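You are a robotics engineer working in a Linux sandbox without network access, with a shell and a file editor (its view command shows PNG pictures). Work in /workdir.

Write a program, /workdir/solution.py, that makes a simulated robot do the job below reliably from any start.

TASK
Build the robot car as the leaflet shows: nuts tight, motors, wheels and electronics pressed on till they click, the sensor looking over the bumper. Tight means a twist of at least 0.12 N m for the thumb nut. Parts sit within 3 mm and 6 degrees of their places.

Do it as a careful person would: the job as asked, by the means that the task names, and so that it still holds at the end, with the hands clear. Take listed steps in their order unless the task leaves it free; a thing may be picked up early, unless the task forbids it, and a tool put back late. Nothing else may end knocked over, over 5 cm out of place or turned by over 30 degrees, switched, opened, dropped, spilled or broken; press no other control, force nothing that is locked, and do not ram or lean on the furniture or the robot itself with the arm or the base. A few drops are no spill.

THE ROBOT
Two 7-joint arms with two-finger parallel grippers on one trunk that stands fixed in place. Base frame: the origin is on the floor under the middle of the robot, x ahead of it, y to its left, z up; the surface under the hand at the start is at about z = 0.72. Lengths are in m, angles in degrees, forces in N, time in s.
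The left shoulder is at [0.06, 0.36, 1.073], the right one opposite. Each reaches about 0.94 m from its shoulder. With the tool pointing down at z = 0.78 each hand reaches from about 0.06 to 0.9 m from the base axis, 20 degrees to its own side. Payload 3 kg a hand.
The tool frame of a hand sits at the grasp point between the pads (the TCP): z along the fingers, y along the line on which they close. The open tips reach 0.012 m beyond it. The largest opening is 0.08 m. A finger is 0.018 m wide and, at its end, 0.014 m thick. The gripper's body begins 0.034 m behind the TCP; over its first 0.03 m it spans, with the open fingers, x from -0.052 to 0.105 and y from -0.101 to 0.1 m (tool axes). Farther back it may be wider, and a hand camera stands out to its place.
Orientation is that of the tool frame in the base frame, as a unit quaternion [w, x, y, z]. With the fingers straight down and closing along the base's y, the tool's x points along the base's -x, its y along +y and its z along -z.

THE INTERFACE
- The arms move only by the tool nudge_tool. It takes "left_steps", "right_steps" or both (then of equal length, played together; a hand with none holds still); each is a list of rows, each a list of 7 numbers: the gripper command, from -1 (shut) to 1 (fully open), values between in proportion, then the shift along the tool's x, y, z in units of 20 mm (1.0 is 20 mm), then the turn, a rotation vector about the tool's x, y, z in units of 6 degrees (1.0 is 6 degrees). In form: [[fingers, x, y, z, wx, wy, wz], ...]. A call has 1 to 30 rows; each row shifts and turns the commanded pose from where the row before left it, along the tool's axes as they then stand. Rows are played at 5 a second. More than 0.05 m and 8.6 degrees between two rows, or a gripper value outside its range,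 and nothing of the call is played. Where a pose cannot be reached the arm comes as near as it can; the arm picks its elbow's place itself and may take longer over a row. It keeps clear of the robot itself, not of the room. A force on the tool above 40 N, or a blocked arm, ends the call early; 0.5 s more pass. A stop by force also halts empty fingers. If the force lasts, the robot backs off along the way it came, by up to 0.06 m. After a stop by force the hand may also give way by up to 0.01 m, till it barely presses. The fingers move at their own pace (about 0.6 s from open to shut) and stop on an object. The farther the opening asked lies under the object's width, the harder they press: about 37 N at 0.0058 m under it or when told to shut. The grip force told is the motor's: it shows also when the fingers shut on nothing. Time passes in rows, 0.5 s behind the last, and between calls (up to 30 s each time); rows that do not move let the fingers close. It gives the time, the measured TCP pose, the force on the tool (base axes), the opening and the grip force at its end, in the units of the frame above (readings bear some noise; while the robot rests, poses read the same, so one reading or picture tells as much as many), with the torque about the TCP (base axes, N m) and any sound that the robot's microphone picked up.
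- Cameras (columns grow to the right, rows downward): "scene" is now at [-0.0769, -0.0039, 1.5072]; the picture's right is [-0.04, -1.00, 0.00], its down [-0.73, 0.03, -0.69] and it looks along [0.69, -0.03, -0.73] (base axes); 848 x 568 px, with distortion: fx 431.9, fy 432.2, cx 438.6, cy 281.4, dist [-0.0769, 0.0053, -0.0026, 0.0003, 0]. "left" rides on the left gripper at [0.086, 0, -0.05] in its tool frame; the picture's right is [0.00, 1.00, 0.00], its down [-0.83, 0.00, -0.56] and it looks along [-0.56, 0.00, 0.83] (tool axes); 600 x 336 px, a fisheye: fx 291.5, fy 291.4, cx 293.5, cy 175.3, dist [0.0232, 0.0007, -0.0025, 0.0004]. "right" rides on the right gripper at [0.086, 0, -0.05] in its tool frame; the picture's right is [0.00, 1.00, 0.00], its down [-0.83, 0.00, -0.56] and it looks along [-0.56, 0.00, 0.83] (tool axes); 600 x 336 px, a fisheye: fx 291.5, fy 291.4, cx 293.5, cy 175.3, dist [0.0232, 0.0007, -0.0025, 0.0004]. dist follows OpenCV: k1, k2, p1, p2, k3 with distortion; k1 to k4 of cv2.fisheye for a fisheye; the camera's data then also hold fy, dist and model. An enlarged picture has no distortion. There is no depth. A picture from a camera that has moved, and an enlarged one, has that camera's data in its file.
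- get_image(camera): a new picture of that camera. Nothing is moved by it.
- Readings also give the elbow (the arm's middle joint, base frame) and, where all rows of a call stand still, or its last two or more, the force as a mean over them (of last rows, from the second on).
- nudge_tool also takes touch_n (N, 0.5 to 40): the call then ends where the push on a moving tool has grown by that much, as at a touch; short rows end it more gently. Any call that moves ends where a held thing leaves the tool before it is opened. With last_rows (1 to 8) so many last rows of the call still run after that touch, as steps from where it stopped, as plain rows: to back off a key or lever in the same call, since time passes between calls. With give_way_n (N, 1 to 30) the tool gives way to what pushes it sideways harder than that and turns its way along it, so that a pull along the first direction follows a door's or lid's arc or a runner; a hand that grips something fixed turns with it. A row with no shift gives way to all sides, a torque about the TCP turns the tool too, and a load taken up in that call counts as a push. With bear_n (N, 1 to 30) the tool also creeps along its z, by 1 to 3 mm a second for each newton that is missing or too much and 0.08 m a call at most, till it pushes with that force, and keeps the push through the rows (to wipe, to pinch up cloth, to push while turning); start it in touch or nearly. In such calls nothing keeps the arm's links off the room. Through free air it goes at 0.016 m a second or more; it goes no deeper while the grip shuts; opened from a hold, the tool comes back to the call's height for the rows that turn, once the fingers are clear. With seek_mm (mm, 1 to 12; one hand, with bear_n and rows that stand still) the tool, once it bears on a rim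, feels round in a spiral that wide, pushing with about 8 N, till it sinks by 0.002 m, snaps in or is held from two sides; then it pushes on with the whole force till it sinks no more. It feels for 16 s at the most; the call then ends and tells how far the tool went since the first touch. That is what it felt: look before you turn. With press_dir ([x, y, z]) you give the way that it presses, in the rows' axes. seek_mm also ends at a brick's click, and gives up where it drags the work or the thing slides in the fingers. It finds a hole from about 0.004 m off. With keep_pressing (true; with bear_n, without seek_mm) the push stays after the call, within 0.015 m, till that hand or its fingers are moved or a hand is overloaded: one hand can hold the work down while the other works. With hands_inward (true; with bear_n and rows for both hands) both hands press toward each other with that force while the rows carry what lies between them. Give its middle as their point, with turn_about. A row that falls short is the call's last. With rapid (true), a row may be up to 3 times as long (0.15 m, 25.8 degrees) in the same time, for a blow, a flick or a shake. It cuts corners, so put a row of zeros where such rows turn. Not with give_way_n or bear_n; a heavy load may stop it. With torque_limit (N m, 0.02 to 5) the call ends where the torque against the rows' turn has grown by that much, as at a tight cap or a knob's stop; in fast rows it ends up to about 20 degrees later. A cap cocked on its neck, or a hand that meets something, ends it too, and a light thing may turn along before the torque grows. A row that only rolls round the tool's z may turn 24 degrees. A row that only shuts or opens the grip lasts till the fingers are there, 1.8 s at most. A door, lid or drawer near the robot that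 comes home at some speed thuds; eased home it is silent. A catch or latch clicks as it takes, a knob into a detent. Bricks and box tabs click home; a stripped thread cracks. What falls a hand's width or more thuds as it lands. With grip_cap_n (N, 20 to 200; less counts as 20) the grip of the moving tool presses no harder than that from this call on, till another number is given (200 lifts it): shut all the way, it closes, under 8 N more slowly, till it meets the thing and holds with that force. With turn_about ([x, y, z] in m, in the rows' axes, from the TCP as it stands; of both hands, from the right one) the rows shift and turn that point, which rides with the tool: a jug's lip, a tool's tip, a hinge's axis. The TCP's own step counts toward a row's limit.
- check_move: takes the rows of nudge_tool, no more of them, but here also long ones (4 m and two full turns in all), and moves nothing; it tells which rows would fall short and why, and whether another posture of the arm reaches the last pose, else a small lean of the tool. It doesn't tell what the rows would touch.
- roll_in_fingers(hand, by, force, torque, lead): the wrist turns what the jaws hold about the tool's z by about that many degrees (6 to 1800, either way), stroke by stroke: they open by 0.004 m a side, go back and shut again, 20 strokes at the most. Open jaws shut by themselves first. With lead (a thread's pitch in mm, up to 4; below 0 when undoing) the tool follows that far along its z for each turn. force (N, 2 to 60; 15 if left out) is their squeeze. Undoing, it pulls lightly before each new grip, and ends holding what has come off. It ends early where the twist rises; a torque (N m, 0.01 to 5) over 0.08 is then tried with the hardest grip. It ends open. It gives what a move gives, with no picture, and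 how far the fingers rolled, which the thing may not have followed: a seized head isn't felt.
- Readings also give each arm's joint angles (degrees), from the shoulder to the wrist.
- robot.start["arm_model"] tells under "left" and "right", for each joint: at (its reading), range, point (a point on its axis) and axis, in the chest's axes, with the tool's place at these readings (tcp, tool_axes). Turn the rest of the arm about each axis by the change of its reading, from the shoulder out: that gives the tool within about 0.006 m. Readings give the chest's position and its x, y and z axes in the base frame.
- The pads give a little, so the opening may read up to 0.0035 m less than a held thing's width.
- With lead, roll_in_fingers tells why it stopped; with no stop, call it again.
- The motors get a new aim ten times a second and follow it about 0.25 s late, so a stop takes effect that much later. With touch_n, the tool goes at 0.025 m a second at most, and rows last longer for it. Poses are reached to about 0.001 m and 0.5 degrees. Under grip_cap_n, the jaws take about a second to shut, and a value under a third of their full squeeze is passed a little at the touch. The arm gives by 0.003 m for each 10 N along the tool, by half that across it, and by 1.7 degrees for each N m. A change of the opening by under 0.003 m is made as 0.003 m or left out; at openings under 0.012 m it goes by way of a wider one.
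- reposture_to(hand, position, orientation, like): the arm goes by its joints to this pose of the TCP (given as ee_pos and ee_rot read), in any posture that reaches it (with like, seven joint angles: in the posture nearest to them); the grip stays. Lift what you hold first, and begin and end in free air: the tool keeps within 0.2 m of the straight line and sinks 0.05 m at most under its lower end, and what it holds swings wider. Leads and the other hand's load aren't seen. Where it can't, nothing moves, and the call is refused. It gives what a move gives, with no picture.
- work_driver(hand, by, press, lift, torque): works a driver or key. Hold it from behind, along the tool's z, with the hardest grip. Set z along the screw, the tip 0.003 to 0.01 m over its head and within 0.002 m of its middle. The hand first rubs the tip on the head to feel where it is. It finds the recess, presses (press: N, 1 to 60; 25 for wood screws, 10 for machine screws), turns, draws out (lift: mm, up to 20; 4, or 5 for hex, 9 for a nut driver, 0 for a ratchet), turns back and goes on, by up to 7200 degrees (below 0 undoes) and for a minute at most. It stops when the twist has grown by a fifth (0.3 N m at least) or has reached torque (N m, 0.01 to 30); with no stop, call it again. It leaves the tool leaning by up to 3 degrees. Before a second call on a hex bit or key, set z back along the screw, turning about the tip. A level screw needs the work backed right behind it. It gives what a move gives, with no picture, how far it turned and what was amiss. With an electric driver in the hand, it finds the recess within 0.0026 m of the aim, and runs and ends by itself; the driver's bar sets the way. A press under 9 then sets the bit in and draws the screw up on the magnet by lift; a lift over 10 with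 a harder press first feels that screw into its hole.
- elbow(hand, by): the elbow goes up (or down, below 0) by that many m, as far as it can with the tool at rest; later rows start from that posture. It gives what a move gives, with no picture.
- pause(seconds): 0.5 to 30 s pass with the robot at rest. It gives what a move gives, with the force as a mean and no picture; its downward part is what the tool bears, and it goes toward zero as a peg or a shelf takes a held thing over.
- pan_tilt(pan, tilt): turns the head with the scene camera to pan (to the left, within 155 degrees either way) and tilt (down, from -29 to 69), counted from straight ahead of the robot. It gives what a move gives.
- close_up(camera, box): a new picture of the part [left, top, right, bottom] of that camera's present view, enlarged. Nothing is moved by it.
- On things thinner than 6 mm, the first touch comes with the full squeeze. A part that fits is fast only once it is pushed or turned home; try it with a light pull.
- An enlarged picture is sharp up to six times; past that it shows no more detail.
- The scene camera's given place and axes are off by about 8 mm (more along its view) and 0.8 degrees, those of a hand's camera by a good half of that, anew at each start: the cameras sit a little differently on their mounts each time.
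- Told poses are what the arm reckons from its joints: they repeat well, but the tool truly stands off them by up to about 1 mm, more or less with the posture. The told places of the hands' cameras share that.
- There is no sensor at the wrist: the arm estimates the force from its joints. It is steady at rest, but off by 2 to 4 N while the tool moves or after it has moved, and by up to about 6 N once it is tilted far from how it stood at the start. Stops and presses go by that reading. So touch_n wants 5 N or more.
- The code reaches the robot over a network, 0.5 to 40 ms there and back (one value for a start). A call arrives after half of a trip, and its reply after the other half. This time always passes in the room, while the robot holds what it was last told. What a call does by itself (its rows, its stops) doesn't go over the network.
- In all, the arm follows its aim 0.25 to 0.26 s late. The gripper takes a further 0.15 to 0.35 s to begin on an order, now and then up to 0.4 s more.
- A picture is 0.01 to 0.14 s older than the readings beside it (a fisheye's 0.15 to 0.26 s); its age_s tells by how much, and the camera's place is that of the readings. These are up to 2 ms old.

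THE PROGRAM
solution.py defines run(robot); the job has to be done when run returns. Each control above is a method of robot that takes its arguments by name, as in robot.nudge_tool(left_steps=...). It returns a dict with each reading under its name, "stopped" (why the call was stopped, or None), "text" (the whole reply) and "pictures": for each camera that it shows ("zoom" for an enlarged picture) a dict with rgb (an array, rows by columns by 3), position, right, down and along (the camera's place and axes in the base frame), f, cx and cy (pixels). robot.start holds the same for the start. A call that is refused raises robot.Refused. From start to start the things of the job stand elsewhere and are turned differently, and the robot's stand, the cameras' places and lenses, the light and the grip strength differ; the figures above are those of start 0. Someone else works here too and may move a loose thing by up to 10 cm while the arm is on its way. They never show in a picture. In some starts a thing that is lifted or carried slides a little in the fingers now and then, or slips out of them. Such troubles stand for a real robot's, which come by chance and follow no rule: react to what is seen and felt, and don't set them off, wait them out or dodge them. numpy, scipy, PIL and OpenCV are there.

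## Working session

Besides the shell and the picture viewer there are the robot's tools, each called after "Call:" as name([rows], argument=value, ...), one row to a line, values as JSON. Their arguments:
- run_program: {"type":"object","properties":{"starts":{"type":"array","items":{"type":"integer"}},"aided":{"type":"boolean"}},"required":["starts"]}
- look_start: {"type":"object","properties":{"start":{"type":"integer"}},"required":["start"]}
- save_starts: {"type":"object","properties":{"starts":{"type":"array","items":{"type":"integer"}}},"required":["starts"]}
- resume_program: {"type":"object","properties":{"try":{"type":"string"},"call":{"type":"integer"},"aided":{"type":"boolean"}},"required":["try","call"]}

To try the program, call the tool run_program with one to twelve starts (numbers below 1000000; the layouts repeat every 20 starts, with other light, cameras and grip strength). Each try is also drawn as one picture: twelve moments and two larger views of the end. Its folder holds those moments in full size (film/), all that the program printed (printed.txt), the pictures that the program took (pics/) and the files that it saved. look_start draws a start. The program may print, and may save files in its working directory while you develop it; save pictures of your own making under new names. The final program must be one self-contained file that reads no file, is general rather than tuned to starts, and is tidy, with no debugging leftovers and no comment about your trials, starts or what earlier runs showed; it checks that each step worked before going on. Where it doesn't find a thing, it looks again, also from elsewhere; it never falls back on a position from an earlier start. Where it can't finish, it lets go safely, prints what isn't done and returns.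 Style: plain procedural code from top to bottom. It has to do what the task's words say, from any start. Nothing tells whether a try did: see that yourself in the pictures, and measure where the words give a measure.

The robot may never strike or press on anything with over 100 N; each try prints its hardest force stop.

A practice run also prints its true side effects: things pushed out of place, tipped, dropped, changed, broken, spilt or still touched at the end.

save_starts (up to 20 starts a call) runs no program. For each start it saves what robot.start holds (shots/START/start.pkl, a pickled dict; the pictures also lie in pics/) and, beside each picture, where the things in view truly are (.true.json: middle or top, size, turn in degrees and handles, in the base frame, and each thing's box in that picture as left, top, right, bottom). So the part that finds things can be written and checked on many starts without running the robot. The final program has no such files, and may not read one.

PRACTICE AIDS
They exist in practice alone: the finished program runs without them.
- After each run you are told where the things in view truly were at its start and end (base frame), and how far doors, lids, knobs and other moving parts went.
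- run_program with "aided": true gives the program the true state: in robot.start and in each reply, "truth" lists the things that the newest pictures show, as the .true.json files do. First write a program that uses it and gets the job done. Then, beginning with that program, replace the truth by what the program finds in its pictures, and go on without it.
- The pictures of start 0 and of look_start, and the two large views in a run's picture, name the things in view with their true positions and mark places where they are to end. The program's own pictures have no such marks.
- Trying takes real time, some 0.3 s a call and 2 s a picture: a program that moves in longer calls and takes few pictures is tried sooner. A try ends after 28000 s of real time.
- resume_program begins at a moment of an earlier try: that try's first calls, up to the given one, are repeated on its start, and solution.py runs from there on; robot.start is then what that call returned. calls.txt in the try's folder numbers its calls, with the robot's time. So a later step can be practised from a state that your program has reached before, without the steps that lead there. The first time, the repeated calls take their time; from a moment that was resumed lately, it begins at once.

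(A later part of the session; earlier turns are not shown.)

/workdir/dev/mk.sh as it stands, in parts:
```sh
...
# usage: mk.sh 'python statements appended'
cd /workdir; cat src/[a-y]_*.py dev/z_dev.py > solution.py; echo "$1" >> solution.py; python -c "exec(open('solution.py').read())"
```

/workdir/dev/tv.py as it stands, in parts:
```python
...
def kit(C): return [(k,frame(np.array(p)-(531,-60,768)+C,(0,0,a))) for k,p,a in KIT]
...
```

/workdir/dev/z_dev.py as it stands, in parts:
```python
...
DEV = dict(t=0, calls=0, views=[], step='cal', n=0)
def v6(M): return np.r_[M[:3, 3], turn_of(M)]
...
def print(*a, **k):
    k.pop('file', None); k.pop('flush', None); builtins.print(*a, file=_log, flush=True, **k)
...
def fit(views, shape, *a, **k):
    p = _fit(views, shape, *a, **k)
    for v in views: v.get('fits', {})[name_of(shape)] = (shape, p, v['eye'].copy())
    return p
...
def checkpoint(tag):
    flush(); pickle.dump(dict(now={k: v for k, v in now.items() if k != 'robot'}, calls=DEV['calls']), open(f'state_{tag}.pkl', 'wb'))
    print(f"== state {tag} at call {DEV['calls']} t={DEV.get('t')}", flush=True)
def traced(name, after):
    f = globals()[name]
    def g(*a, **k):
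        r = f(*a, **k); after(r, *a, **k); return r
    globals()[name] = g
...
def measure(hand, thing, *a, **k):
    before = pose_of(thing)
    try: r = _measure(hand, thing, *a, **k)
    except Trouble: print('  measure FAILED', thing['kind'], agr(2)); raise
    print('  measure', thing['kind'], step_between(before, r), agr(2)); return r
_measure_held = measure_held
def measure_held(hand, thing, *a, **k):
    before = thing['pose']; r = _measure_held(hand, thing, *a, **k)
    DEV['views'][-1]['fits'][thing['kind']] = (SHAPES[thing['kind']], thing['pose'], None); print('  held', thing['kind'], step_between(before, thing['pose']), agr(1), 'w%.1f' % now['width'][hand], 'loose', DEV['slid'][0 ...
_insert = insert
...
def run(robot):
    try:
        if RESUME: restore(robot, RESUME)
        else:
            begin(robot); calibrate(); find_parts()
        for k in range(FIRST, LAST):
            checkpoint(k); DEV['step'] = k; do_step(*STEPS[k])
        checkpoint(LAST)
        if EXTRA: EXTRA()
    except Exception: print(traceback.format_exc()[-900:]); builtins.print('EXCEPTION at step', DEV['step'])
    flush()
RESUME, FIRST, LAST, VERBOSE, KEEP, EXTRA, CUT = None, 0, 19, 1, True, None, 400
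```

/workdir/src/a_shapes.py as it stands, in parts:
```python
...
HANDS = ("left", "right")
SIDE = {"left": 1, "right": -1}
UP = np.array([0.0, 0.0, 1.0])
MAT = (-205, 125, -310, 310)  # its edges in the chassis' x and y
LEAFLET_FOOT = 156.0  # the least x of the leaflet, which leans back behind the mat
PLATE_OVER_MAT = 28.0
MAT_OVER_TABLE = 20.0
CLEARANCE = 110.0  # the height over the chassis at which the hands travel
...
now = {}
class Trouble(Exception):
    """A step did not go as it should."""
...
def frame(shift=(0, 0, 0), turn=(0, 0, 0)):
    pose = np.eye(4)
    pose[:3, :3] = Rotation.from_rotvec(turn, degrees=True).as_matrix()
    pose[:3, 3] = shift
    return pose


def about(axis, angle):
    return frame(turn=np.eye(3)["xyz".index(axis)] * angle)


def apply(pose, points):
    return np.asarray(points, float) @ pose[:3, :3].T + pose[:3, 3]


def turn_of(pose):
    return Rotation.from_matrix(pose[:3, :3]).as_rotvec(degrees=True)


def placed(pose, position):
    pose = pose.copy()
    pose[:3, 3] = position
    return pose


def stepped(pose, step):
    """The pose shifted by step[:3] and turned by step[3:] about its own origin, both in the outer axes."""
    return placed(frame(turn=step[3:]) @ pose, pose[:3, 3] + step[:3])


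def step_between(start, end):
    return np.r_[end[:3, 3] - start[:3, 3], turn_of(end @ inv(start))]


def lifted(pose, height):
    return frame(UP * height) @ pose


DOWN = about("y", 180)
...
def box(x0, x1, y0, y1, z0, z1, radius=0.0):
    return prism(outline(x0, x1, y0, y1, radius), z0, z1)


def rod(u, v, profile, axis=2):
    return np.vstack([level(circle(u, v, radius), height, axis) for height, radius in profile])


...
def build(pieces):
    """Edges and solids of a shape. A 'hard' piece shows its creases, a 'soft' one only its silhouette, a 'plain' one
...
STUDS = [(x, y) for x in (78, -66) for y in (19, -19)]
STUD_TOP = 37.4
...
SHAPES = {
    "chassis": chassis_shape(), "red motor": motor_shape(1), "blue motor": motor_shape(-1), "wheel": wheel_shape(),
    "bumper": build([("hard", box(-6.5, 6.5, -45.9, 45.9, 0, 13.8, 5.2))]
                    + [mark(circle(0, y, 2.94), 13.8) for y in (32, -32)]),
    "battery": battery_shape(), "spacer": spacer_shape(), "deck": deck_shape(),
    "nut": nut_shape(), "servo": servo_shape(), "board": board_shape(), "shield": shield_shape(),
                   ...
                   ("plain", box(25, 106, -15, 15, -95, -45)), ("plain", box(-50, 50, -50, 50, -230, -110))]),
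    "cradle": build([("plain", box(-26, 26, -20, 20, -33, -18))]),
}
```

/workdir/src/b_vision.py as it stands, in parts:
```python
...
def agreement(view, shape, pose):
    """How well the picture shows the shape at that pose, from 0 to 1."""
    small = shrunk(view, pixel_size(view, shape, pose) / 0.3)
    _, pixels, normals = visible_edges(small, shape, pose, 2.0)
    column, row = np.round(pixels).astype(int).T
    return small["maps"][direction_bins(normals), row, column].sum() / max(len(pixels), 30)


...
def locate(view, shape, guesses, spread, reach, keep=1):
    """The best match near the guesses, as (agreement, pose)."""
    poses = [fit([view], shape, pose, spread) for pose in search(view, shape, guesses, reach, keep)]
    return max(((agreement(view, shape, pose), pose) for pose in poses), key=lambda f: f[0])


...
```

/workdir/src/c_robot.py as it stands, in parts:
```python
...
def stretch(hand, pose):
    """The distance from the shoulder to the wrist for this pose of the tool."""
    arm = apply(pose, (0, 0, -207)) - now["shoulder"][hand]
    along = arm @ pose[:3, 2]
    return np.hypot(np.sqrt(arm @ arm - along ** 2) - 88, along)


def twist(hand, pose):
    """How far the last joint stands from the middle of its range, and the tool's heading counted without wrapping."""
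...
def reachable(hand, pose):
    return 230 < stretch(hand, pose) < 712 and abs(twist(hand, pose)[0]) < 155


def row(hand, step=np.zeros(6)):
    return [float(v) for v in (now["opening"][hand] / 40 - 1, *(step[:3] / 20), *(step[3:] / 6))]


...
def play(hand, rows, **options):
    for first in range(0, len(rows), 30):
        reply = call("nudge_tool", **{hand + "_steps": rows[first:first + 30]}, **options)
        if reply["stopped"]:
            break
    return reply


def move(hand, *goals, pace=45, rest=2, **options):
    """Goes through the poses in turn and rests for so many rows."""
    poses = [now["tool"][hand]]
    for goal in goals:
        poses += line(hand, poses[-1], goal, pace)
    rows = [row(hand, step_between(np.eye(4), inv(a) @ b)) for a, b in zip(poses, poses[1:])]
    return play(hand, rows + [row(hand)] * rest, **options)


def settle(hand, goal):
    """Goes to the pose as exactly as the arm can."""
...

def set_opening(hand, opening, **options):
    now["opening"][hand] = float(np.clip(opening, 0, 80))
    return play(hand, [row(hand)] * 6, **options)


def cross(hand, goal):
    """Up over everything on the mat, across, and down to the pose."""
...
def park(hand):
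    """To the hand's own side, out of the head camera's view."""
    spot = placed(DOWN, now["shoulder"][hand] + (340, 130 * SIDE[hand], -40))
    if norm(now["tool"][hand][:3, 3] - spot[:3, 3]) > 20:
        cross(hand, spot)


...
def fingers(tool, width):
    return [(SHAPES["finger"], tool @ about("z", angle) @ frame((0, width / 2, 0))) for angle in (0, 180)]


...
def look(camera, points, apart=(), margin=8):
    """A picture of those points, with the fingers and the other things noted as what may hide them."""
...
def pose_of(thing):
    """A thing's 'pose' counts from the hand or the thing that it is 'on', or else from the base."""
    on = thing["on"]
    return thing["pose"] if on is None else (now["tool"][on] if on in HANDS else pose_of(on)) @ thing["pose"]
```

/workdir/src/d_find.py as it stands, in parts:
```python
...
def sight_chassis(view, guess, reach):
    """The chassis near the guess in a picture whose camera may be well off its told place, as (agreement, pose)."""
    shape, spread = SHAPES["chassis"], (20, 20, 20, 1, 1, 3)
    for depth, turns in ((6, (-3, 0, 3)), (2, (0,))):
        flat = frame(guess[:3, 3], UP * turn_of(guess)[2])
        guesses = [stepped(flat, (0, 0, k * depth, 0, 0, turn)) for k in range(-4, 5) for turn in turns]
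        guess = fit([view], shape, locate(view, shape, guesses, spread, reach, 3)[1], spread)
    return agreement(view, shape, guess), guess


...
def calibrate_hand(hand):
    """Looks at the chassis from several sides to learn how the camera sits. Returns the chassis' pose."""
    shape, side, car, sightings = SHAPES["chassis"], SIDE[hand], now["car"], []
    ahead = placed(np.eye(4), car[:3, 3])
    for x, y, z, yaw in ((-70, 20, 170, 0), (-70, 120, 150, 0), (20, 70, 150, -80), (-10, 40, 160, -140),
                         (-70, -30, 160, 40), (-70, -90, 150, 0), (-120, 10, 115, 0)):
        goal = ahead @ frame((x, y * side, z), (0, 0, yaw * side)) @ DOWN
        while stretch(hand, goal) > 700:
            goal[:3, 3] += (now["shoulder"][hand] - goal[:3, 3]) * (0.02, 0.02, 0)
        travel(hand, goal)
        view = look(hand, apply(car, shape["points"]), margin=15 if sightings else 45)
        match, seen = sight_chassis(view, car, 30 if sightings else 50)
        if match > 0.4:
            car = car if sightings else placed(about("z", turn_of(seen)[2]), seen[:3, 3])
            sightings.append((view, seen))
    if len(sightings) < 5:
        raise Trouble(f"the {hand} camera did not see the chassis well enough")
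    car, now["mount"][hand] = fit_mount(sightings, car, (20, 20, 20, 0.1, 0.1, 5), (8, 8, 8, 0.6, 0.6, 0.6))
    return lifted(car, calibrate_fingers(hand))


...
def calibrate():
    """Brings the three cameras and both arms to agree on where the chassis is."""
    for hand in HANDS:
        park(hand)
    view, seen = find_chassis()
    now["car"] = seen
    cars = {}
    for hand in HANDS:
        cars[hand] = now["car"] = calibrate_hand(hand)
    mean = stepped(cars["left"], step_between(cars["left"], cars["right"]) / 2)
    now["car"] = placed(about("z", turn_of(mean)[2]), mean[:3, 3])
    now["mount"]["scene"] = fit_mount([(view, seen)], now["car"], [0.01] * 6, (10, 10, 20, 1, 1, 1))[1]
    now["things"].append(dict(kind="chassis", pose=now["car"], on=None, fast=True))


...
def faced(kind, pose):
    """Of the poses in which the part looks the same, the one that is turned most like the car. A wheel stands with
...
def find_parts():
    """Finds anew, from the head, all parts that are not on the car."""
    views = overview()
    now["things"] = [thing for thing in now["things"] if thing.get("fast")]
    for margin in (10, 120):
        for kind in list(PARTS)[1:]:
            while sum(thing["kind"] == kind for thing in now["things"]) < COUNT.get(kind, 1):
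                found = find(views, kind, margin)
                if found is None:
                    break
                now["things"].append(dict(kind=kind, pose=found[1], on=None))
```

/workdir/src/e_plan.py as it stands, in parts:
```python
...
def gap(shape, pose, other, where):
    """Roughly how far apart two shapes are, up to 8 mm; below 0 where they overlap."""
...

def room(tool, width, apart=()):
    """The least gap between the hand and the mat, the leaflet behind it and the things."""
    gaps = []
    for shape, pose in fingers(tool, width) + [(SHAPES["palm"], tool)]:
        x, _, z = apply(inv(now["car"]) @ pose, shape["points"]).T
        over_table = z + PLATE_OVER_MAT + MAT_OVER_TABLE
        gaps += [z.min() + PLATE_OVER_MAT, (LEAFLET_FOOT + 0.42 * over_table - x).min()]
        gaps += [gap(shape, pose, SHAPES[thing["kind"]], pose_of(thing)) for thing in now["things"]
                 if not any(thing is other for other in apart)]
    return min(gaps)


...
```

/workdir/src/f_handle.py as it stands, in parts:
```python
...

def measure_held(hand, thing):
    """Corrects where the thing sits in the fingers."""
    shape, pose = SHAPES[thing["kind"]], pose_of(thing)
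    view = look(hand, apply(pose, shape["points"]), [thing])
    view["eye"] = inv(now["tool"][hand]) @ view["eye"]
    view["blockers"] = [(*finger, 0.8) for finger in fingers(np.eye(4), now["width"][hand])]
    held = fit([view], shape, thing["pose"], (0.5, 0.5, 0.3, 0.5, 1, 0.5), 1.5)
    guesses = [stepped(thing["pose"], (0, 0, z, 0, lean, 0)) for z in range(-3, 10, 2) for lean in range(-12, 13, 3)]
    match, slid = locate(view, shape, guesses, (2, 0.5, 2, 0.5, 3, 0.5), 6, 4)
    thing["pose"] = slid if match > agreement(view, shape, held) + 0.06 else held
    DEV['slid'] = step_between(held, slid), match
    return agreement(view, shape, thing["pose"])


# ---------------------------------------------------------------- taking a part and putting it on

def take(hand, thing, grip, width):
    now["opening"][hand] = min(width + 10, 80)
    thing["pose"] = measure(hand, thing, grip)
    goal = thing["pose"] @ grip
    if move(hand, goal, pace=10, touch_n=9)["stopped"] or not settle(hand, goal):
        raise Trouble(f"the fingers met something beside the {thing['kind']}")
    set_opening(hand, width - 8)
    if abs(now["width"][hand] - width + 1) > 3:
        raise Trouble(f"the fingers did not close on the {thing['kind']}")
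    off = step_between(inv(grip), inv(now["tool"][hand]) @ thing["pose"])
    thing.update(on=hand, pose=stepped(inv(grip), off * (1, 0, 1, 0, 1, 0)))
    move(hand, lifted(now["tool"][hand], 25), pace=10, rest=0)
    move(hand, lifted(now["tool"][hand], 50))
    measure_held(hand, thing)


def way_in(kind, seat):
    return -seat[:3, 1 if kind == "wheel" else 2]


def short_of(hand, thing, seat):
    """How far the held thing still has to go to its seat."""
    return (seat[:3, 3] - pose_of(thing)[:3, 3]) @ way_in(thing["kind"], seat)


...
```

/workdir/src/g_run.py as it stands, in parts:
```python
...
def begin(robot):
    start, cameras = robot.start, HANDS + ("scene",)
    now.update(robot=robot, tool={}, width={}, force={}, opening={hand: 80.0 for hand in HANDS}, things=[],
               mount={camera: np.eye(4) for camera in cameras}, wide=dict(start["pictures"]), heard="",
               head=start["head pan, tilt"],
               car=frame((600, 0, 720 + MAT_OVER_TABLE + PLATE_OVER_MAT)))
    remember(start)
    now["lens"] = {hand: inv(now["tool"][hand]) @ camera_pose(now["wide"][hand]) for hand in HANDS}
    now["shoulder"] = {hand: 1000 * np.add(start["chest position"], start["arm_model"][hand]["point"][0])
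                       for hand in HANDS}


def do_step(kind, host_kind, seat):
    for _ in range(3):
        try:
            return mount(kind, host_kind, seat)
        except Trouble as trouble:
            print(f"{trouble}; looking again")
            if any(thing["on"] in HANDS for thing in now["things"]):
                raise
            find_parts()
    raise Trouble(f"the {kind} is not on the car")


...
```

View /tmp/s.png

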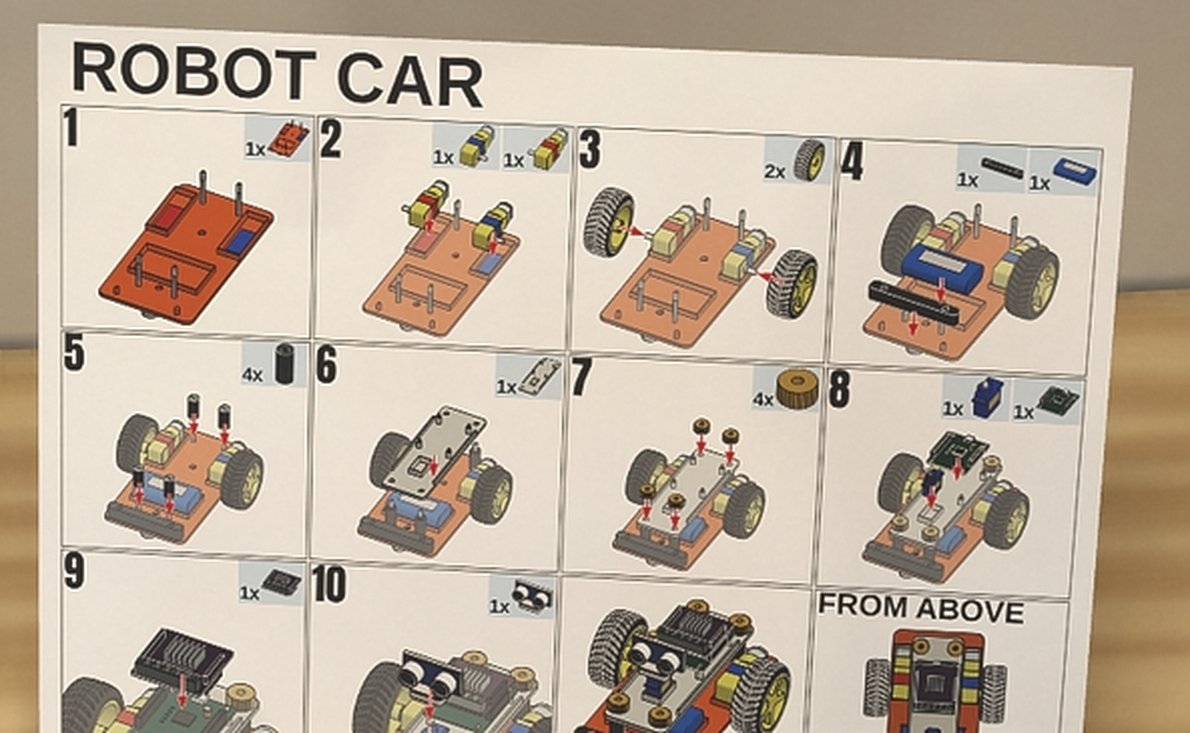

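```bash
cd /workdir; python - <<'E'
import re
p='src/a_zparts.py'
open(p,'w').write('''

# ---------------------------------------------------------------- the kit

def across(width, tip, x=0.0):
    """Grips that close along the part's y, as (x of the pads, height of the fingertips, facing, width)."""
    return [(x, tip, facing, width) for facing in (0, 180)]


def along(width, tip, x=0.0):
    return [(x, tip, facing, width) for facing in (90, -90)]


def all_round(width, tip):
    return [(0.0, tip, facing, width) for facing in range(0, 360, 15)]


# colour, share: the colour that covers at least that share of the part in a picture; band: a second colour.
# period: the turn about the upright after which it looks the same. stands: the height of its origin over the mat.
# lead: how far it goes from where it first meets the car to its seat. rests: how far short of the seat it stays under
# a light push. clicks: it is pressed from there till it clicks. holder: what it waits in or on.
MOTOR = dict(colour="yellow", share=0.25, period=360, stands=0, grips=along(61.2, 7) + across(18.9, 7), lead=5.6,
             rests=1.5, clicks=True)
PARTS = {
    "chassis": dict(period=360),
    "deck": dict(colour="white", share=0.5, period=360, stands=0, grips=across(56, 1.2), lead=11.4, rests=0),
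    "wheel": dict(colour="black", share=0.5, period=180, stands=33, grips=along(66, -7), lead=10, rests=1.5, clicks=True,
                  holder="cradle"),
    "battery": dict(colour="blue", share=0.3, period=180, stands=0, grips=along(37.4, 7) + across(67.8, 7), lead=5.5,
                    rests=0),
    "board": dict(colour="green", share=0.2, period=360, stands=7.4, grips=across(48, -0.5), lead=5, rests=1.5,
                  clicks=True, holder="block"),
    "shield": dict(colour="purple", share=0.08, period=360, stands=0, grips=across(45.4, 10.8), lead=5.5, rests=1.3,
                   clicks=True),
    "bumper": dict(colour="black", share=0.6, period=180, stands=0, grips=along(13, 2.5), lead=8.8, rests=0),
    "red motor": dict(MOTOR, band="red"),
    "blue motor": dict(MOTOR, band="blue"),
    "servo": dict(colour="blue", share=0.4, period=360, stands=0, grips=across(11.8, 9), lead=6.6, rests=1.5,
                  clicks=True),
    "sensor": dict(colour="white", share=0.1, period=360, stands=0, grips=across(46.8, 12, 2), lead=5, rests=1.2,
                   clicks=True),
    "spacer": dict(colour="black", share=0.6, period=1, stands=0, grips=all_round(12.2, 12), lead=STUD_TOP, rests=0,
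                   holder="peg"),
    "nut": dict(colour="brass", share=0.25, period=1, stands=0, grips=all_round(17.7, 3), lead=8, rests=5.5),
}
COUNT = {"wheel": 2, "spacer": 4, "nut": 4}

PITCH = 0.8
TIGHT = 0.22  # N m; well over the twist asked for, since the arm only estimates it
SWING = 36  # the fingers keep off the deck's rails and posts within this turn either way from a nut's seat

# The leaflet's steps: the part, what it goes on, and its seat there.
STEPS = [
    ("red motor", "chassis", frame((47.75, 38, 0))), ("blue motor", "chassis", frame((47.75, -38, 0))),
    ("wheel", "red motor", frame((-19.5, 25.6, 11.1))), ("wheel", "blue motor", frame((-19.5, -25.6, 11.1), UP * 180)),
    ("bumper", "chassis", frame((-88, 0, 0))), ("battery", "chassis", frame((-31.85, 0, 0))),
    *[("spacer", "chassis", frame((x, y, 0))) for x, y in STUDS], ("deck", "chassis", frame((6, 0, 26))),
    *[("nut", "chassis", frame((x, y, 29.4), UP * np.copysign(5.5, y))) for x, y in STUDS],
    ("servo", "deck", frame((-35.5, 0, 3.4))), ("board", "deck", frame((26, 0, 12.25))),
    ("shield", "board", frame((0, 0, 4.55))), ("sensor", "servo", frame((-5.5, 0, 26))),
]
''')
p='src/a_shapes.py'; s=open(p).read()
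s=s.replace('''    "cradle": build([("plain", box(-26, 26, -20, 20, -33, -18))]),
''','''    "cradle": build([("plain", box(-26, 26, -20, 20, -33, -18))]),
    "block": build([("plain", box(-22, 22, -17, 17, -7.4, 0))]), "peg": build([("plain", rod(0, 0, [(0, 2), (15, 2)]))]),
''')
s=s.replace('''def lifted(pose, height):''','''def levelled(pose, height):
    """The pose upright and at that height."""
    return frame(np.r_[pose[:2, 3], height], UP * np.degrees(np.arctan2(pose[1, 0], pose[0, 0])))


def lifted(pose, height):''')
open(p,'w').write(s)

p='src/c_robot.py'; s=open(p).read()
s=s.replace('''def row(hand, step=np.zeros(6)):
    return [float(v) for v in (now["opening"][hand] / 40 - 1, *(step[:3] / 20), *(step[3:] / 6))]
''','''def row(opening, step=np.zeros(6)):
    return [float(v) for v in (opening / 40 - 1, *(step[:3] / 20), *(step[3:] / 6))]


def roll(opening, angle):
    return row(opening, np.r_[np.zeros(5), angle])


def held_by(hand):
    return next((thing for thing in now["things"] if thing["on"] == hand), None)
''')
s=s.replace('''        if reply["stopped"]:
            break
    return reply
''','''        thing = held_by(hand)
        if thing is not None and now["width"][hand] < thing["width"] - 4:
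            thing.update(on=None, pose=pose_of(thing))
            raise Trouble(f"the {thing['kind']} slipped out of the fingers")
        if reply["stopped"]:
            break
    return reply
''')
s=s.replace('''    rows = [row(hand, step_between(np.eye(4), inv(a) @ b)) for a, b in zip(poses, poses[1:])]
    return play(hand, rows + [row(hand)] * rest, **options)''','''    steps = [step_between(np.eye(4), inv(a) @ b) for a, b in zip(poses, poses[1:])] + [np.zeros(6)] * rest
    return play(hand, [row(now["opening"][hand], step) for step in steps], **options)''')
s=s.replace('''def set_opening(hand, opening, **options):
    now["opening"][hand] = float(np.clip(opening, 0, 80))
    return play(hand, [row(hand)] * 6, **options)''','''def set_opening(hand, opening):
    now["opening"][hand] = min(opening, 80)
    play(hand, [row(now["opening"][hand])] * 3)''')
open(p,'w').write(s)

p='src/d_find.py'; s=open(p).read()
s=s.replace('''                now["things"].append(dict(kind=kind, pose=found[1], on=None))
''','''                now["things"].append(dict(kind=kind, pose=found[1], on=None))
    if not now["holders"]:
        now["holders"] = [(SHAPES[PARTS[thing["kind"]]["holder"]], thing["pose"]) for thing in now["things"]
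                          if "holder" in PARTS[thing["kind"]]]
''')
s=s.replace('''    now["car"] = placed(about("z", turn_of(mean)[2]), mean[:3, 3])''','''    now["car"] = levelled(mean, mean[2, 3])''')
s=s.replace('''placed(about("z", turn_of(seen)[2]), seen[:3, 3])''','''levelled(seen, seen[2, 3])''')
s=s.replace('''        flat = frame(guess[:3, 3], UP * turn_of(guess)[2])
''','''        flat = levelled(guess, guess[2, 3])
''')
open(p,'w').write(s)

p='src/e_plan.py'; s=open(p).read()
s=s[:s.index("def room(")]+'''def obstacles(thing):
    """All but that thing, as (shape, pose)."""
    return [(SHAPES[other["kind"]], pose_of(other)) for other in now["things"] if other is not thing] + now["holders"]


def room(tool, width, thing):
    """The least gap between the hand and the mat, the leaflet behind it and all but that thing."""
    gaps = []
    for shape, pose in fingers(tool, width) + [(SHAPES["palm"], tool)]:
        x, _, z = apply(inv(now["car"]) @ pose, shape["points"]).T
        over_table = z + PLATE_OVER_MAT + MAT_OVER_TABLE
        gaps += [z.min() + PLATE_OVER_MAT, (LEAFLET_FOOT + 0.42 * over_table - x).min()]
        gaps += [gap(shape, pose, *other) for other in obstacles(thing)]
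    return min(gaps)


def grip_pose(grip, tilt):
    """The tool's pose in the part's axes. It leans about the line on which the fingers close."""
    x, tip, facing, _ = grip
    height = tip + 12 * np.cos(np.radians(tilt)) + 8.75 * abs(np.sin(np.radians(tilt)))
    return frame((x, 0, height), UP * facing) @ DOWN @ about("y", tilt)


def strain(hand, tool, swing=0):
    """How awkward that pose is for the arm, if the tool also has to roll so far either way."""
    if not all(reachable(hand, tool @ about("z", angle)) for angle in {-swing, 0, swing}):
        return np.inf
    across_body = (now["shoulder"][hand][1] - tool[1, 3]) * SIDE[hand]
    return 0.25 * max(stretch(hand, tool) - 660, 0) + 0.03 * abs(twist(hand, tool)[0]) + 0.01 * across_body


def plan(thing, start, goal, screwing=False):
    """The hand, its grip in the part's axes, the width there and the goal (turned at will for a round part) that are
    easiest to reach and leave room for the fingers at both ends; None if there are none."""
    part, options, rooms = PARTS[thing["kind"]], [], {}
    for hand, tilt in itertools.product(HANDS, (0,) if screwing else (0, 10, -10, 20, -20, 30, -30)):
        poses = {grip: grip_pose(grip, tilt) for grip in part["grips"]}
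        taking = {grip: strain(hand, start @ pose) for grip, pose in poses.items()}
        putting = {grip: strain(hand, goal @ pose, SWING * screwing) for grip, pose in poses.items()
                   if not (screwing and grip[2] % 180)}
        options += [(taking[here] + putting[there] + abs(tilt), hand, tilt, here, there) for here in taking
                    for there in putting if here == there or part["period"] == 1]
    for _, hand, tilt, here, there in sorted(option for option in options if option[0] < np.inf):
        for key, where, spare in (((0, here, tilt), start, 10), ((1, there, tilt), goal, 5)):
            if key not in rooms:
                rooms[key] = room(where @ grip_pose(*key[1:]), here[3] + spare, thing)
        if min(rooms[0, here, tilt], rooms[1, there, tilt]) > 0.8:
            return hand, grip_pose(here, tilt), here[3], goal @ about("z", there[2] - here[2])
    return None


def free_spots(thing):
    """Upright poses for the part on the mat, well clear of all else, the nearest first."""
    shape, here = SHAPES[thing["kind"]], pose_of(thing)
    height = -PLATE_OVER_MAT - shape["points"][:, 2].min()
    grid = itertools.product(np.arange(MAT[0] + 40, MAT[1] - 39, 25), np.arange(MAT[2] + 40, MAT[3] - 39, 25))
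    for spot in sorted((now["car"] @ frame((x, y, height)) for x, y in grid), key=lambda s: norm((s - here)[:2, 3])):
        x, y, _ = apply(inv(now["car"]) @ spot, shape["points"]).T
        on_mat = MAT[0] < x.min() and x.max() < MAT[1] and MAT[2] < y.min() and y.max() < MAT[3]
        if on_mat and all(gap(shape, lifted(spot, up), *other) > 7 for other in obstacles(thing) for up in (0, 20)):
            yield faced(thing["kind"], spot)
'''
open(p,'w').write(s)

p='src/f_handle.py'; s=open(p).read()
s=s[:s.index("def measure_held")]+'''def measure_held(hand, thing):
    """Corrects where the thing sits in the fingers."""
    shape, pose = SHAPES[thing["kind"]], pose_of(thing)
    view = look(hand, apply(pose, shape["points"]), [thing])
    view["eye"] = inv(now["tool"][hand]) @ view["eye"]
    view["blockers"] = [(*finger, 0.8) for finger in fingers(np.eye(4), now["width"][hand])]
    held = fit([view], shape, thing["pose"], (0.5, 0.5, 0.3, 0.5, 1, 0.5), 1.5)
    guesses = [stepped(thing["pose"], (0, 0, z, 0, lean, 0)) for z in range(-3, 10, 2) for lean in range(-12, 13, 3)]
    match, slid = locate(view, shape, guesses, (2, 0.5, 2, 0.5, 3, 0.5), 6, 4)
    doubt = 0.04 + 0.01 * norm(step_between(held, slid)[:3])
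    thing["pose"] = slid if match > agreement(view, shape, held) + doubt else held
    DEV['slid'] = step_between(held, slid), match, agreement(view, shape, held)


# ---------------------------------------------------------------- taking a part and putting it on

def take(hand, thing, grip, width):
    now["opening"][hand] = min(width + 10, 80)
    thing["pose"] = measure(hand, thing, grip)
    goal = thing["pose"] @ grip
    if move(hand, goal, pace=10, touch_n=9)["stopped"] or not settle(hand, goal):
        raise Trouble(f"the fingers met something beside the {thing['kind']}")
    set_opening(hand, 0)
    if abs(now["width"][hand] - width + 1) > 3:
        set_opening(hand, width + 10)
        raise Trouble(f"the fingers did not close on the {thing['kind']}")
    off = step_between(inv(grip), inv(now["tool"][hand]) @ thing["pose"])
    thing.update(on=hand, pose=stepped(inv(grip), off * (1, 0, 1, 0, 1, 0)), width=now["width"][hand])
    move(hand, lifted(now["tool"][hand], 25), pace=10, rest=0)
    move(hand, lifted(now["tool"][hand], 50))
    measure_held(hand, thing)


def press(hand, way, force, **options):
    direction = [float(v) for v in now["tool"][hand][:3, :3].T @ way]
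    return play(hand, [row(now["opening"][hand])] * 8, bear_n=force, press_dir=direction, **options)


def let_go(hand, thing, host=None):
    """Opens the fingers; from then on the thing counts from the host."""
    pose = pose_of(thing) if host is None else inv(pose_of(host)) @ pose_of(thing)
    thing.update(on=host, pose=pose, fast=host is not None)
    set_opening(hand, thing["width"] + 6)


def withdraw(hand):
    move(hand, lifted(now["tool"][hand], 42), pace=10)


def put_down(hand, thing, spot):
    cross(hand, lifted(spot, 25) @ inv(thing["pose"]))
    measure_held(hand, thing)
    move(hand, lifted(spot, 8) @ inv(thing["pose"]), pace=10)
    move(hand, lifted(spot, -6) @ inv(thing["pose"]), pace=2, touch_n=6)
    press(hand, -UP, 3)
    let_go(hand, thing)
    withdraw(hand)


def enter(hand, thing, seat, way):
    """Leads the part into its place with a light push. True if it went in, and did not stop on the rim."""
    part = PARTS[thing["kind"]]
    move(hand, frame(way * (part["lead"] + 5)) @ now["tool"][hand], pace=2, touch_n=8)
    for options in ({}, dict(seek_mm=4)):
        press(hand, way, 8 if options else 5, **options)
        short = (seat - pose_of(thing))[:3, 3] @ way
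        if short < part["rests"] + min((part["lead"] - part["rests"]) / 2, 2.5):
            return True
    return False


def click_home(hand, way):
    """Presses harder and harder till the click is heard, then eases off."""
    for force in (16, 20, 23, 26, 30, 30):
        if "snap" not in now["heard"]:
            press(hand, way, force)
    press(hand, way, 5)
    return "snap" in now["heard"]


def insert(hand, thing, seat):
    part = PARTS[thing["kind"]]
    way = -seat[:3, 1 if thing["kind"] == "wheel" else 2]
    ready = frame(-way * (part["lead"] + 3)) @ seat
    cross(hand, lifted(ready, 12) @ inv(thing["pose"]))
    for _ in range(3):
        measure_held(hand, thing)
        move(hand, ready @ inv(thing["pose"]), pace=6)
        settle(hand, ready @ inv(thing["pose"]))
        now["heard"] = ""
        if enter(hand, thing, seat, way) and (not part.get("clicks") or click_home(hand, way)):
            return
        move(hand, ready @ inv(thing["pose"]), lifted(ready, 12) @ inv(thing["pose"]), pace=3)
    raise Trouble(f"the {thing['kind']} did not go home")


def holds_twist(hand, start, loose):
    """Turns the nut slowly with the hardest grip. True if that ends at the twist that counts as tight."""
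    settle(hand, start)
    play(hand, [roll(loose, 5)] * 2 + [row(0)])
    stopped = play(hand, [roll(0, 4)] * 10, torque_limit=TIGHT)["stopped"]
    set_opening(hand, loose)
    return "torque" in str(stopped)


def screw_down(hand, nut, host, seat, grip):
    """Starts the nut that the hand holds on its stud, runs it down stroke by stroke and tightens it."""
    light, loose, height = nut["width"] - 3, nut["width"] + 6, PARTS["nut"]["rests"]
    stroke = [row(light)] + [roll(light, SWING / 1.5)] * 3 + [row(loose)] + [roll(loose, -SWING / 1.5)] * 3
    for _ in range(3):
        play(hand, [roll(0, SWING / 3)] * 3, bear_n=5)
        let_go(hand, nut, host)
        while height > -1.5:
            start = lifted(seat, max(height, 0) + 0.5) @ about("z", SWING) @ grip
            if height < 0 and holds_twist(hand, start, loose) and holds_twist(hand, start, loose):
                return
            settle(hand, start)
            play(hand, stroke * 3)
            height -= 3 * 2 * SWING / 360 * PITCH
        withdraw(hand)
        nut["pose"] = inv(pose_of(host)) @ lifted(seat, 3)
        height = max(measure(hand, nut, grip)[2, 3] - seat[2, 3], 0)
        move(hand, lifted(seat, height) @ grip, pace=10, touch_n=9)
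        set_opening(hand, 0)
    set_opening(hand, loose)
    raise Trouble("a nut does not get tight")


def relay(thing, goal, screwing):
    """Moves the part to a place on the mat from which a hand can bring it to its goal."""
    for spot in free_spots(thing):
        route = plan(thing, spot, goal, screwing) and plan(thing, pose_of(thing), spot)
        if route:
            hand, grip, width, spot = route
            take(hand, thing, grip, width)
            put_down(hand, thing, spot)
            return plan(thing, pose_of(thing), goal, screwing)
    return None


def mount(kind, host_kind, seat):
    host = next(thing for thing in now["things"] if thing["kind"] == host_kind)
    loose = [thing for thing in now["things"] if thing["kind"] == kind and not thing.get("fast")]
    if not loose:
        raise Trouble(f"no {kind} was found")
    goal, screwing = pose_of(host) @ seat, kind == "nut"
    thing = min(loose, key=lambda thing: norm((pose_of(thing) - goal)[:3, 3]))
    route = plan(thing, pose_of(thing), goal, screwing) or relay(thing, goal, screwing)
    if not route:
        raise Trouble(f"no hand can bring the {kind} to its place")
    hand, grip, width, goal = route
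    seat = inv(pose_of(host)) @ goal
    seen = measure(hand, host, seat @ grip, 70)
    if host["on"] is None:
        host["pose"] = levelled(seen, host["pose"][2, 3])
    take(hand, thing, grip, width)
    insert(hand, thing, seen @ seat)
    if screwing:
        screw_down(hand, thing, host, seen @ seat, grip)
    else:
        let_go(hand, thing, host)
    thing["pose"] = seat
    withdraw(hand)
    miss = np.abs(step_between(seen @ seat, measure(hand, thing, grip)))
    if norm(miss[:3]) > 2.8 or miss[3:].max() > 5:
        print(f"the {kind} looks {miss} off")
'''
open(p,'w').write(s)

p='src/g_run.py'; s=open(p).read()
s=s.replace('things=[],','things=[], holders=[],')
s=s[:s.index("def do_step")]+'''def clear_hands():
    """Puts down what the hands still hold and takes them away."""
    for hand in HANDS:
        thing = held_by(hand)
        if thing is not None:
            withdraw(hand)
            grip = inv(thing["pose"])
            spot = next((spot for spot in free_spots(thing) if reachable(hand, spot @ grip)
                         and room(spot @ grip, thing["width"] + 8, thing) > 0.8), None)
            if spot is not None:
                put_down(hand, thing, spot)
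        if now["tool"][hand][2, 3] < now["car"][2, 3] + CLEARANCE - 42:
            withdraw(hand)
    for hand in HANDS:
        park(hand)


def do_step(kind, host_kind, seat):
    for _ in range(4):
        try:
            return mount(kind, host_kind, seat)
        except Trouble as trouble:
            print(f"{trouble}; looking again")
            clear_hands()
            find_parts()
    raise Trouble(f"the {kind} is not on the car")


def run(robot):
    begin(robot)
    calibrate()
    find_parts()
    for step in STEPS:
        do_step(*step)
    clear_hands()
'''
open(p,'w').write(s)

p='dev/z_dev.py'; s=open(p).read()
s=re.sub(r"traced\('plan'.*\n", "traced('take', lambda r, h, t, g, w: print('  took', t['kind'], h, 'grip', v6(g @ DOWN)[[0, 2, 3, 4, 5]].round(), 'stretch %.0f' % stretch(h, now['tool'][h])))\n", s)
s=s.replace("'%.2f' % DEV['slid'][1])","'%.2f vs %.2f' % DEV['slid'][1:])")
s=s.replace("        checkpoint(LAST)\n","        checkpoint(LAST)\n        if LAST == 19: clear_hands()\n")
s=s.replace("checkpoint(k); DEV['step'] = k; do_step(*STEPS[k])","checkpoint(k); DEV['step'] = k; do_step(*STEPS[k])\n            if SKIPNUT and k == 10: break")
s=s.replace("RESUME, FIRST,","SKIPNUT = False\nRESUME, FIRST,")
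s=s.replace("    except Exception: print(traceback.format_exc()[-900:]); builtins.print('EXCEPTION at step', DEV['step'])","    except Exception as e: print(traceback.format_exc()[-900:]); builtins.print('EXCEPTION at step', DEV['step'], e)")
open(p,'w').write(s)
E
cat /tmp/tp.py | head -30; df -h /workdir | tail -1; du -sh runs/017_start8 runs/026_start8
```

```text
exec(open('/workdir/dev/tv.py').read())
now['shoulder']={'left':np.array([60,360,1073.]),'right':np.array([60,-360,1073.])}
for c in ((531,-60),(531,40),(581,-160),(631,-110),(681,-60),(681,40),(681,-160),(731,-110),(731,-60),(731,-160)):
    C=frame((*c,768)); now['car']=C; t0=time.time()
    now['things']=[dict(kind='chassis',pose=C,on=None,fast=True)]+[dict(kind=k,pose=p,on=None) for k,p in kit(C[:3,3])]; s=str(c)
    for kind,hk,seat in STEPS:
        host=next(t for t in now['things'] if t['kind']==hk)
        th=min([t for t in now['things'] if t['kind']==kind and not t.get('fast')],key=lambda t:norm((pose_of(t)-pose_of(host)@seat)[:3,3]))
        try:
            h,g,w,goal=plan(th,pose_of(host)@seat); tilt=np.degrees(np.arcsin(g[2,0])); 
            s+=f" {kind[:3]}:{h[0]}{np.degrees(np.arctan2(-g[0,1],g[1,1])):.0f}"+(f"/{tilt:.0f}" if abs(tilt)>1 else '')
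        except Trouble: s+=f' {kind[:3]}:NONE'
        th.update(on=host,pose=seat,fast=True)
    print(s,f'{time.time()-t0:.0f}s')
/dev/vda        252G  3.3G   78G   4% /
113M	runs/017_start8
68M	runs/026_start8
```

```bash
cd /workdir; cat > /tmp/tp.py <<'E'
exec(open('/workdir/dev/tv.py').read())
now['shoulder']={'left':np.array([60,360,1073.]),'right':np.array([60,-360,1073.])}
def nm(r):
    h,g,w,goal=r; tilt=np.degrees(np.arcsin(g[2,0])); return f"{h[0]}{np.degrees(np.arctan2(-g[0,1],g[1,1])):.0f}"+(f"/{tilt:.0f}" if abs(tilt)>1 else '')
def setup(c):
    C=frame((*c,768)); now['car']=C
    now['things']=[dict(kind='chassis',pose=C,on=None,fast=True)]+[dict(kind=k,pose=p,on=None) for k,p in kit(C[:3,3])]
    now['holders']=[(SHAPES[PARTS[t['kind']]['holder']],t['pose']) for t in now['things'] if 'holder' in PARTS[t['kind']]]
def route(th,goal,scr):
    r=plan(th,pose_of(th),goal,scr)
    if r: return nm(r)
    for spot in free_spots(th):
        r2=plan(th,spot,goal,scr); r1=r2 and plan(th,pose_of(th),spot)
        if r1: return f"RELAY({nm(r1)} {v6(inv(now['car'])@spot)[:2]} {nm(r2)})"
    return 'NONE'
if __name__=='__main__':
  for c in ((531,-60),(531,40),(581,-160),(681,40),(681,-160),(731,-110)):
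    setup(c); t0=time.time(); s=str(c)
    for kind,hk,seat in STEPS:
        host=next(t for t in now['things'] if t['kind']==hk)
        th=min([t for t in now['things'] if t['kind']==kind and not t.get('fast')],key=lambda t:norm((pose_of(t)-pose_of(host)@seat)[:3,3]))
        s+=f" {kind[:3]}:"+route(th,pose_of(host)@seat,kind=='nut')
        th.update(on=host,pose=seat,fast=True)
    print(s,f'{time.time()-t0:.0f}s')
E
python /tmp/tp.py
```

```text
(531, -60) red:r90 blu:r90/10 whe:l-90 whe:r-90 bum:l-90 bat:l-90 spa:l-75 spa:l-75 spa:l-90 spa:l-75 dec:r-0 nut:r120 nut:r60 nut:r90 nut:r75 ser:l-0 boa:r-0 shi:r-0 sen:l180 1s
(531, 40) red:l-90/10 blu:l-90 whe:l-90 whe:r-90 bum:l-90 bat:l-90 spa:l-75 spa:l-60 spa:l-75 spa:l-60 dec:r-0 nut:l-60 nut:l-120 nut:l-75 nut:r90 ser:l-0 boa:r-0 shi:r-0 sen:l180 1s
(581, -160) red:r90 blu:r-90 whe:l-90 whe:r-90 bum:r90 bat:r90 spa:r75 spa:r75 spa:r90 spa:r90 dec:r-0 nut:r120 nut:r60 nut:r90 nut:r60 ser:r-0 boa:r-0 shi:r-0 sen:r-0 1s
(681, 40) red:l-90/10 blu:r90/10 whe:l-90 whe:r-90 bum:l-90 bat:l-90 spa:l-60 spa:l-60 spa:l-60 spa:l-60 dec:r-0 nut:l-60 nut:l-120 nut:l-75 nut:l-90 ser:l-0 boa:r-0 shi:l-0 sen:l180 1s
(681, -160) red:r90/-10 blu:r-90 whe:l-90 whe:r-90 bum:r90 bat:r90 spa:r75 spa:r75 spa:r75 spa:r75 dec:r-0 nut:r30 nut:r60 nut:r90 nut:r60 ser:r-0 boa:r-0 shi:r-0 sen:r-0 1s
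(731, -110) red:NONE blu:r-90 whe:l-90/-10 whe:r-90 bum:r90 bat:l-90 spa:r75 spa:r45/-10 spa:r75 spa:r75 dec:r-0 nut:r30 nut:r60 nut:r90 nut:r60 ser:l-0 boa:r-0 shi:r-0 sen:r-0 8s
```

```bash
cd /workdir; cat > /tmp/tp2.py <<'E'
__name__='x'; exec(open('/tmp/tp.py').read())
setup((731,-110)); th=next(t for t in now['things'] if t['kind']=='red motor'); goal=now['car']@STEPS[0][2]
for g in PARTS['red motor']['grips']:
    for tilt in (0,10,-10,20,-20,30,-30):
        G=grip_pose(g,tilt); a,b=pose_of(th)@G,goal@G
        if min(stretch(h,a) for h in HANDS)<725: print(g[2],tilt,'pick',[(round(stretch(h,a)),round(twist(h,a)[0])) for h in HANDS],'%.1f'%room(a,g[3]+10,th),'seat',[(round(stretch(h,b)),round(twist(h,b)[0])) for h in HANDS],'%.1f'%room(b,g[3]+5,th))
E
python /tmp/tp2.py
```

```text
90 0 pick [(724, 156), (788, 15)] 4.7 seat [(755, 166), (691, 23)] 1.4
90 10 pick [(713, 153), (806, 13)] 3.2 seat [(738, 164), (705, 21)] 1.3
90 20 pick [(705, 151), (826, 11)] 0.3 seat [(725, 162), (720, 18)] 1.3
90 30 pick [(700, 149), (848, 9)] -11.3 seat [(714, 160), (738, 16)] 1.3
-90 0 pick [(724, -24), (788, -165)] -2.1 seat [(755, -14), (691, -157)] 1.4
-90 -10 pick [(713, -27), (806, -167)] -14.0 seat [(738, -16), (705, -159)] 1.3
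-90 -20 pick [(705, -29), (826, -169)] -14.0 seat [(725, -18), (720, -162)] 1.3
-90 -30 pick [(700, -31), (848, -171)] -14.0 seat [(714, -20), (738, -164)] 1.3
0 0 pick [(724, 66), (788, -75)] -13.1 seat [(755, 76), (691, -67)] 1.4
0 -10 pick [(695, 67), (761, -76)] -11.7 seat [(727, 77), (661, -68)] 1.4
0 -20 pick [(671, 68), (738, -78)] -10.4 seat [(704, 79), (636, -69)] 1.3
0 -30 pick [(653, 69), (720, -79)] -9.3 seat [(686, 80), (618, -70)] 1.0
180 0 pick [(724, -114), (788, 105)] -13.1 seat [(755, -104), (691, 113)] 1.4
180 10 pick [(695, -113), (761, 104)] -11.7 seat [(727, -103), (661, 112)] 1.4
180 20 pick [(671, -112), (738, 102)] -10.4 seat [(704, -101), (636, 111)] 1.3
180 30 pick [(653, -111), (720, 101)] -9.3 seat [(686, -100), (618, 110)] 1.0
```

```bash
cd /workdir; python - <<'E'
p='src/e_plan.py'; s=open(p).read()
s=s.replace('''(0,) if screwing else (0, 10, -10, 20, -20, 30, -30))''','''(0,) if screwing else range(-lean, lean + 1, 5))''')
s=s.replace('''def plan(thing, start, goal, screwing=False):''','''def plan(thing, start, goal, screwing=False, lean=30):''')
s=s.replace('''        options += [(taking[here] + putting[there] + abs(tilt), hand, tilt, here, there) for here in taking
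                    for there in putting if here == there or part["period"] == 1]''','''        options += [(taking[here] + putting[there] + abs(tilt) + abs(here[0]) + 3 * here[1], hand, tilt, here, there)
                    for here in taking for there in putting if here == there or part["period"] == 1]''')
open(p,'w').write(s)
p='src/a_zparts.py'; s=open(p).read()
s=s.replace('''grips=along(61.2, 7) + across(18.9, 7), lead=5.6,
             rests=1.5, clicks=True)''','''lead=5.6, rests=1.5, clicks=True,
             grips=along(61.2, 7) + across(18.9, 7) + across(18.9, 14, -5))''')
open(p,'w').write(s)
p='src/f_handle.py'; s=open(p).read()
s=s.replace("plan(thing, pose_of(thing), spot)","plan(thing, pose_of(thing), spot, lean=55)")
open(p,'w').write(s)
E
sed -i 's/plan(th,pose_of(th),spot)/plan(th,pose_of(th),spot,lean=55)/; s/for c in ((531,-60).*/for c in ((731,-110),(731,-160),(731,40),(731,-60),(481,-60)):/' /tmp/tp.py; python /tmp/tp.py
cat > /tmp/tp3.py <<'E'
__name__='x'; exec(open('/tmp/tp.py').read())
rng=np.random.default_rng(int(sys.argv[1])); from collections import Counter
LAY=[(531,-60)]*3+[(531,40)]+[(581,-10)]*3+[(581,-160),(631,-60)]+[(631,-110)]*3+[(631,-10),(681,-60),(681,40),(681,-10),(681,-160)]+[(731,-110)]*3
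res=Counter()
for n in range(int(sys.argv[2])):
    c=LAY[rng.integers(20)]; setup(c); k=rng.integers(19)
    for i,(kind,hk,seat) in enumerate(STEPS):
        host=next(t for t in now['things'] if t['kind']==hk)
        th=min([t for t in now['things'] if t['kind']==kind and not t.get('fast')],key=lambda t:norm((pose_of(t)-pose_of(host)@seat)[:3,3]))
        if i==k: break
        th.update(on=host,pose=seat,fast=True)
    if 'holder' in PARTS[kind]: continue
    sh=SHAPES[kind]
    for _ in range(200):
        a=rng.uniform(0,6.28); d=rng.uniform(30,100); p=stepped(th['pose'],(d*np.cos(a),d*np.sin(a),0,0,0,rng.uniform(-25,25)))
        x,y,_=apply(inv(now['car'])@p,sh['points']).T
        if MAT[0]<x.min() and x.max()<MAT[1]+10 and MAT[2]<y.min() and y.max()<MAT[3] and all(gap(sh,lifted(p,u),*o)>7.9 for o in obstacles(th) for u in (0,20)): break
    else: continue
    th['pose']=p; t0=time.time(); r=route(th,pose_of(host)@seat,kind=='nut'); res[r[:4] if r[0] in 'NR' else 'ok']+=1
    if r=='NONE': print(c,kind,v6(inv(now['car'])@p)[[0,1,5]].round(),'%.0fs'%(time.time()-t0),flush=True)
print(res)
E
timeout 500 python /tmp/tp3.py 1 150
```

```text
(731, -110) red:RELAY(l90/15 [ 60. 180.] l180/30) blu:r90/5 whe:l-90/-10 whe:r-90 bum:r90 bat:l-90 spa:r75 spa:r45/-15 spa:r75 spa:r75 dec:r-0 nut:r30 nut:r60 nut:r90 nut:r60 ser:l-0 boa:r-0 shi:r-0 sen:r-0 2s
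(731, -160) red:NONE blu:r90/5 whe:l-90/-30 whe:r-90 bum:r90 bat:r-0/-5 spa:r75 spa:r60/-5 spa:r75 spa:r75 dec:r-0 nut:r30 nut:r60 nut:r90 nut:r60 ser:r-0 boa:r-0 shi:r-0 sen:r-0 31s
(731, 40) red:l-90/5 blu:RELAY(r90/5 [  60. -195.] r180/30) whe:l-90 whe:r-90 bum:l-90 bat:l-90 spa:l-60/-5 spa:RELAY(l-60 [-40. 180.] r45/-25) spa:l-60 spa:l-60 dec:r-0 nut:NONE nut:NONE nut:l-75 nut:r75 ser:l-0 boa:r-0/-5 shi:l-0 sen:l180 14s
(731, -60) red:RELAY(l90 [ 60. 180.] l180/30) blu:r90/5 whe:l-90 whe:r-90 bum:l-90 bat:l-90 spa:l-60/-20 spa:r60/-20 spa:l-75 spa:l-60 dec:r-0 nut:NONE nut:NONE nut:r90 nut:r75 ser:l-0 boa:r-0 shi:r-0 sen:l180 6s
(481, -60) red:r90 blu:r90/5 whe:l-90 whe:r-90 bum:l-90 bat:l-90 spa:l-75 spa:l-75 spa:l-90 spa:l-75 dec:r-0 nut:r120 nut:r60 nut:r105 nut:r90 ser:l-0 boa:r-0 shi:r-0 sen:l180 2s
(631, -10) deck [-109. -240.    5.] 4s
(581, -10) servo [-62. 199. -11.] 82s
(631, -110) shield [-76. -94.  -9.] 57s
(631, -110) deck [-108. -242.    3.] 3s
Counter({'ok': 85, 'RELA': 5, 'NONE': 4})
```

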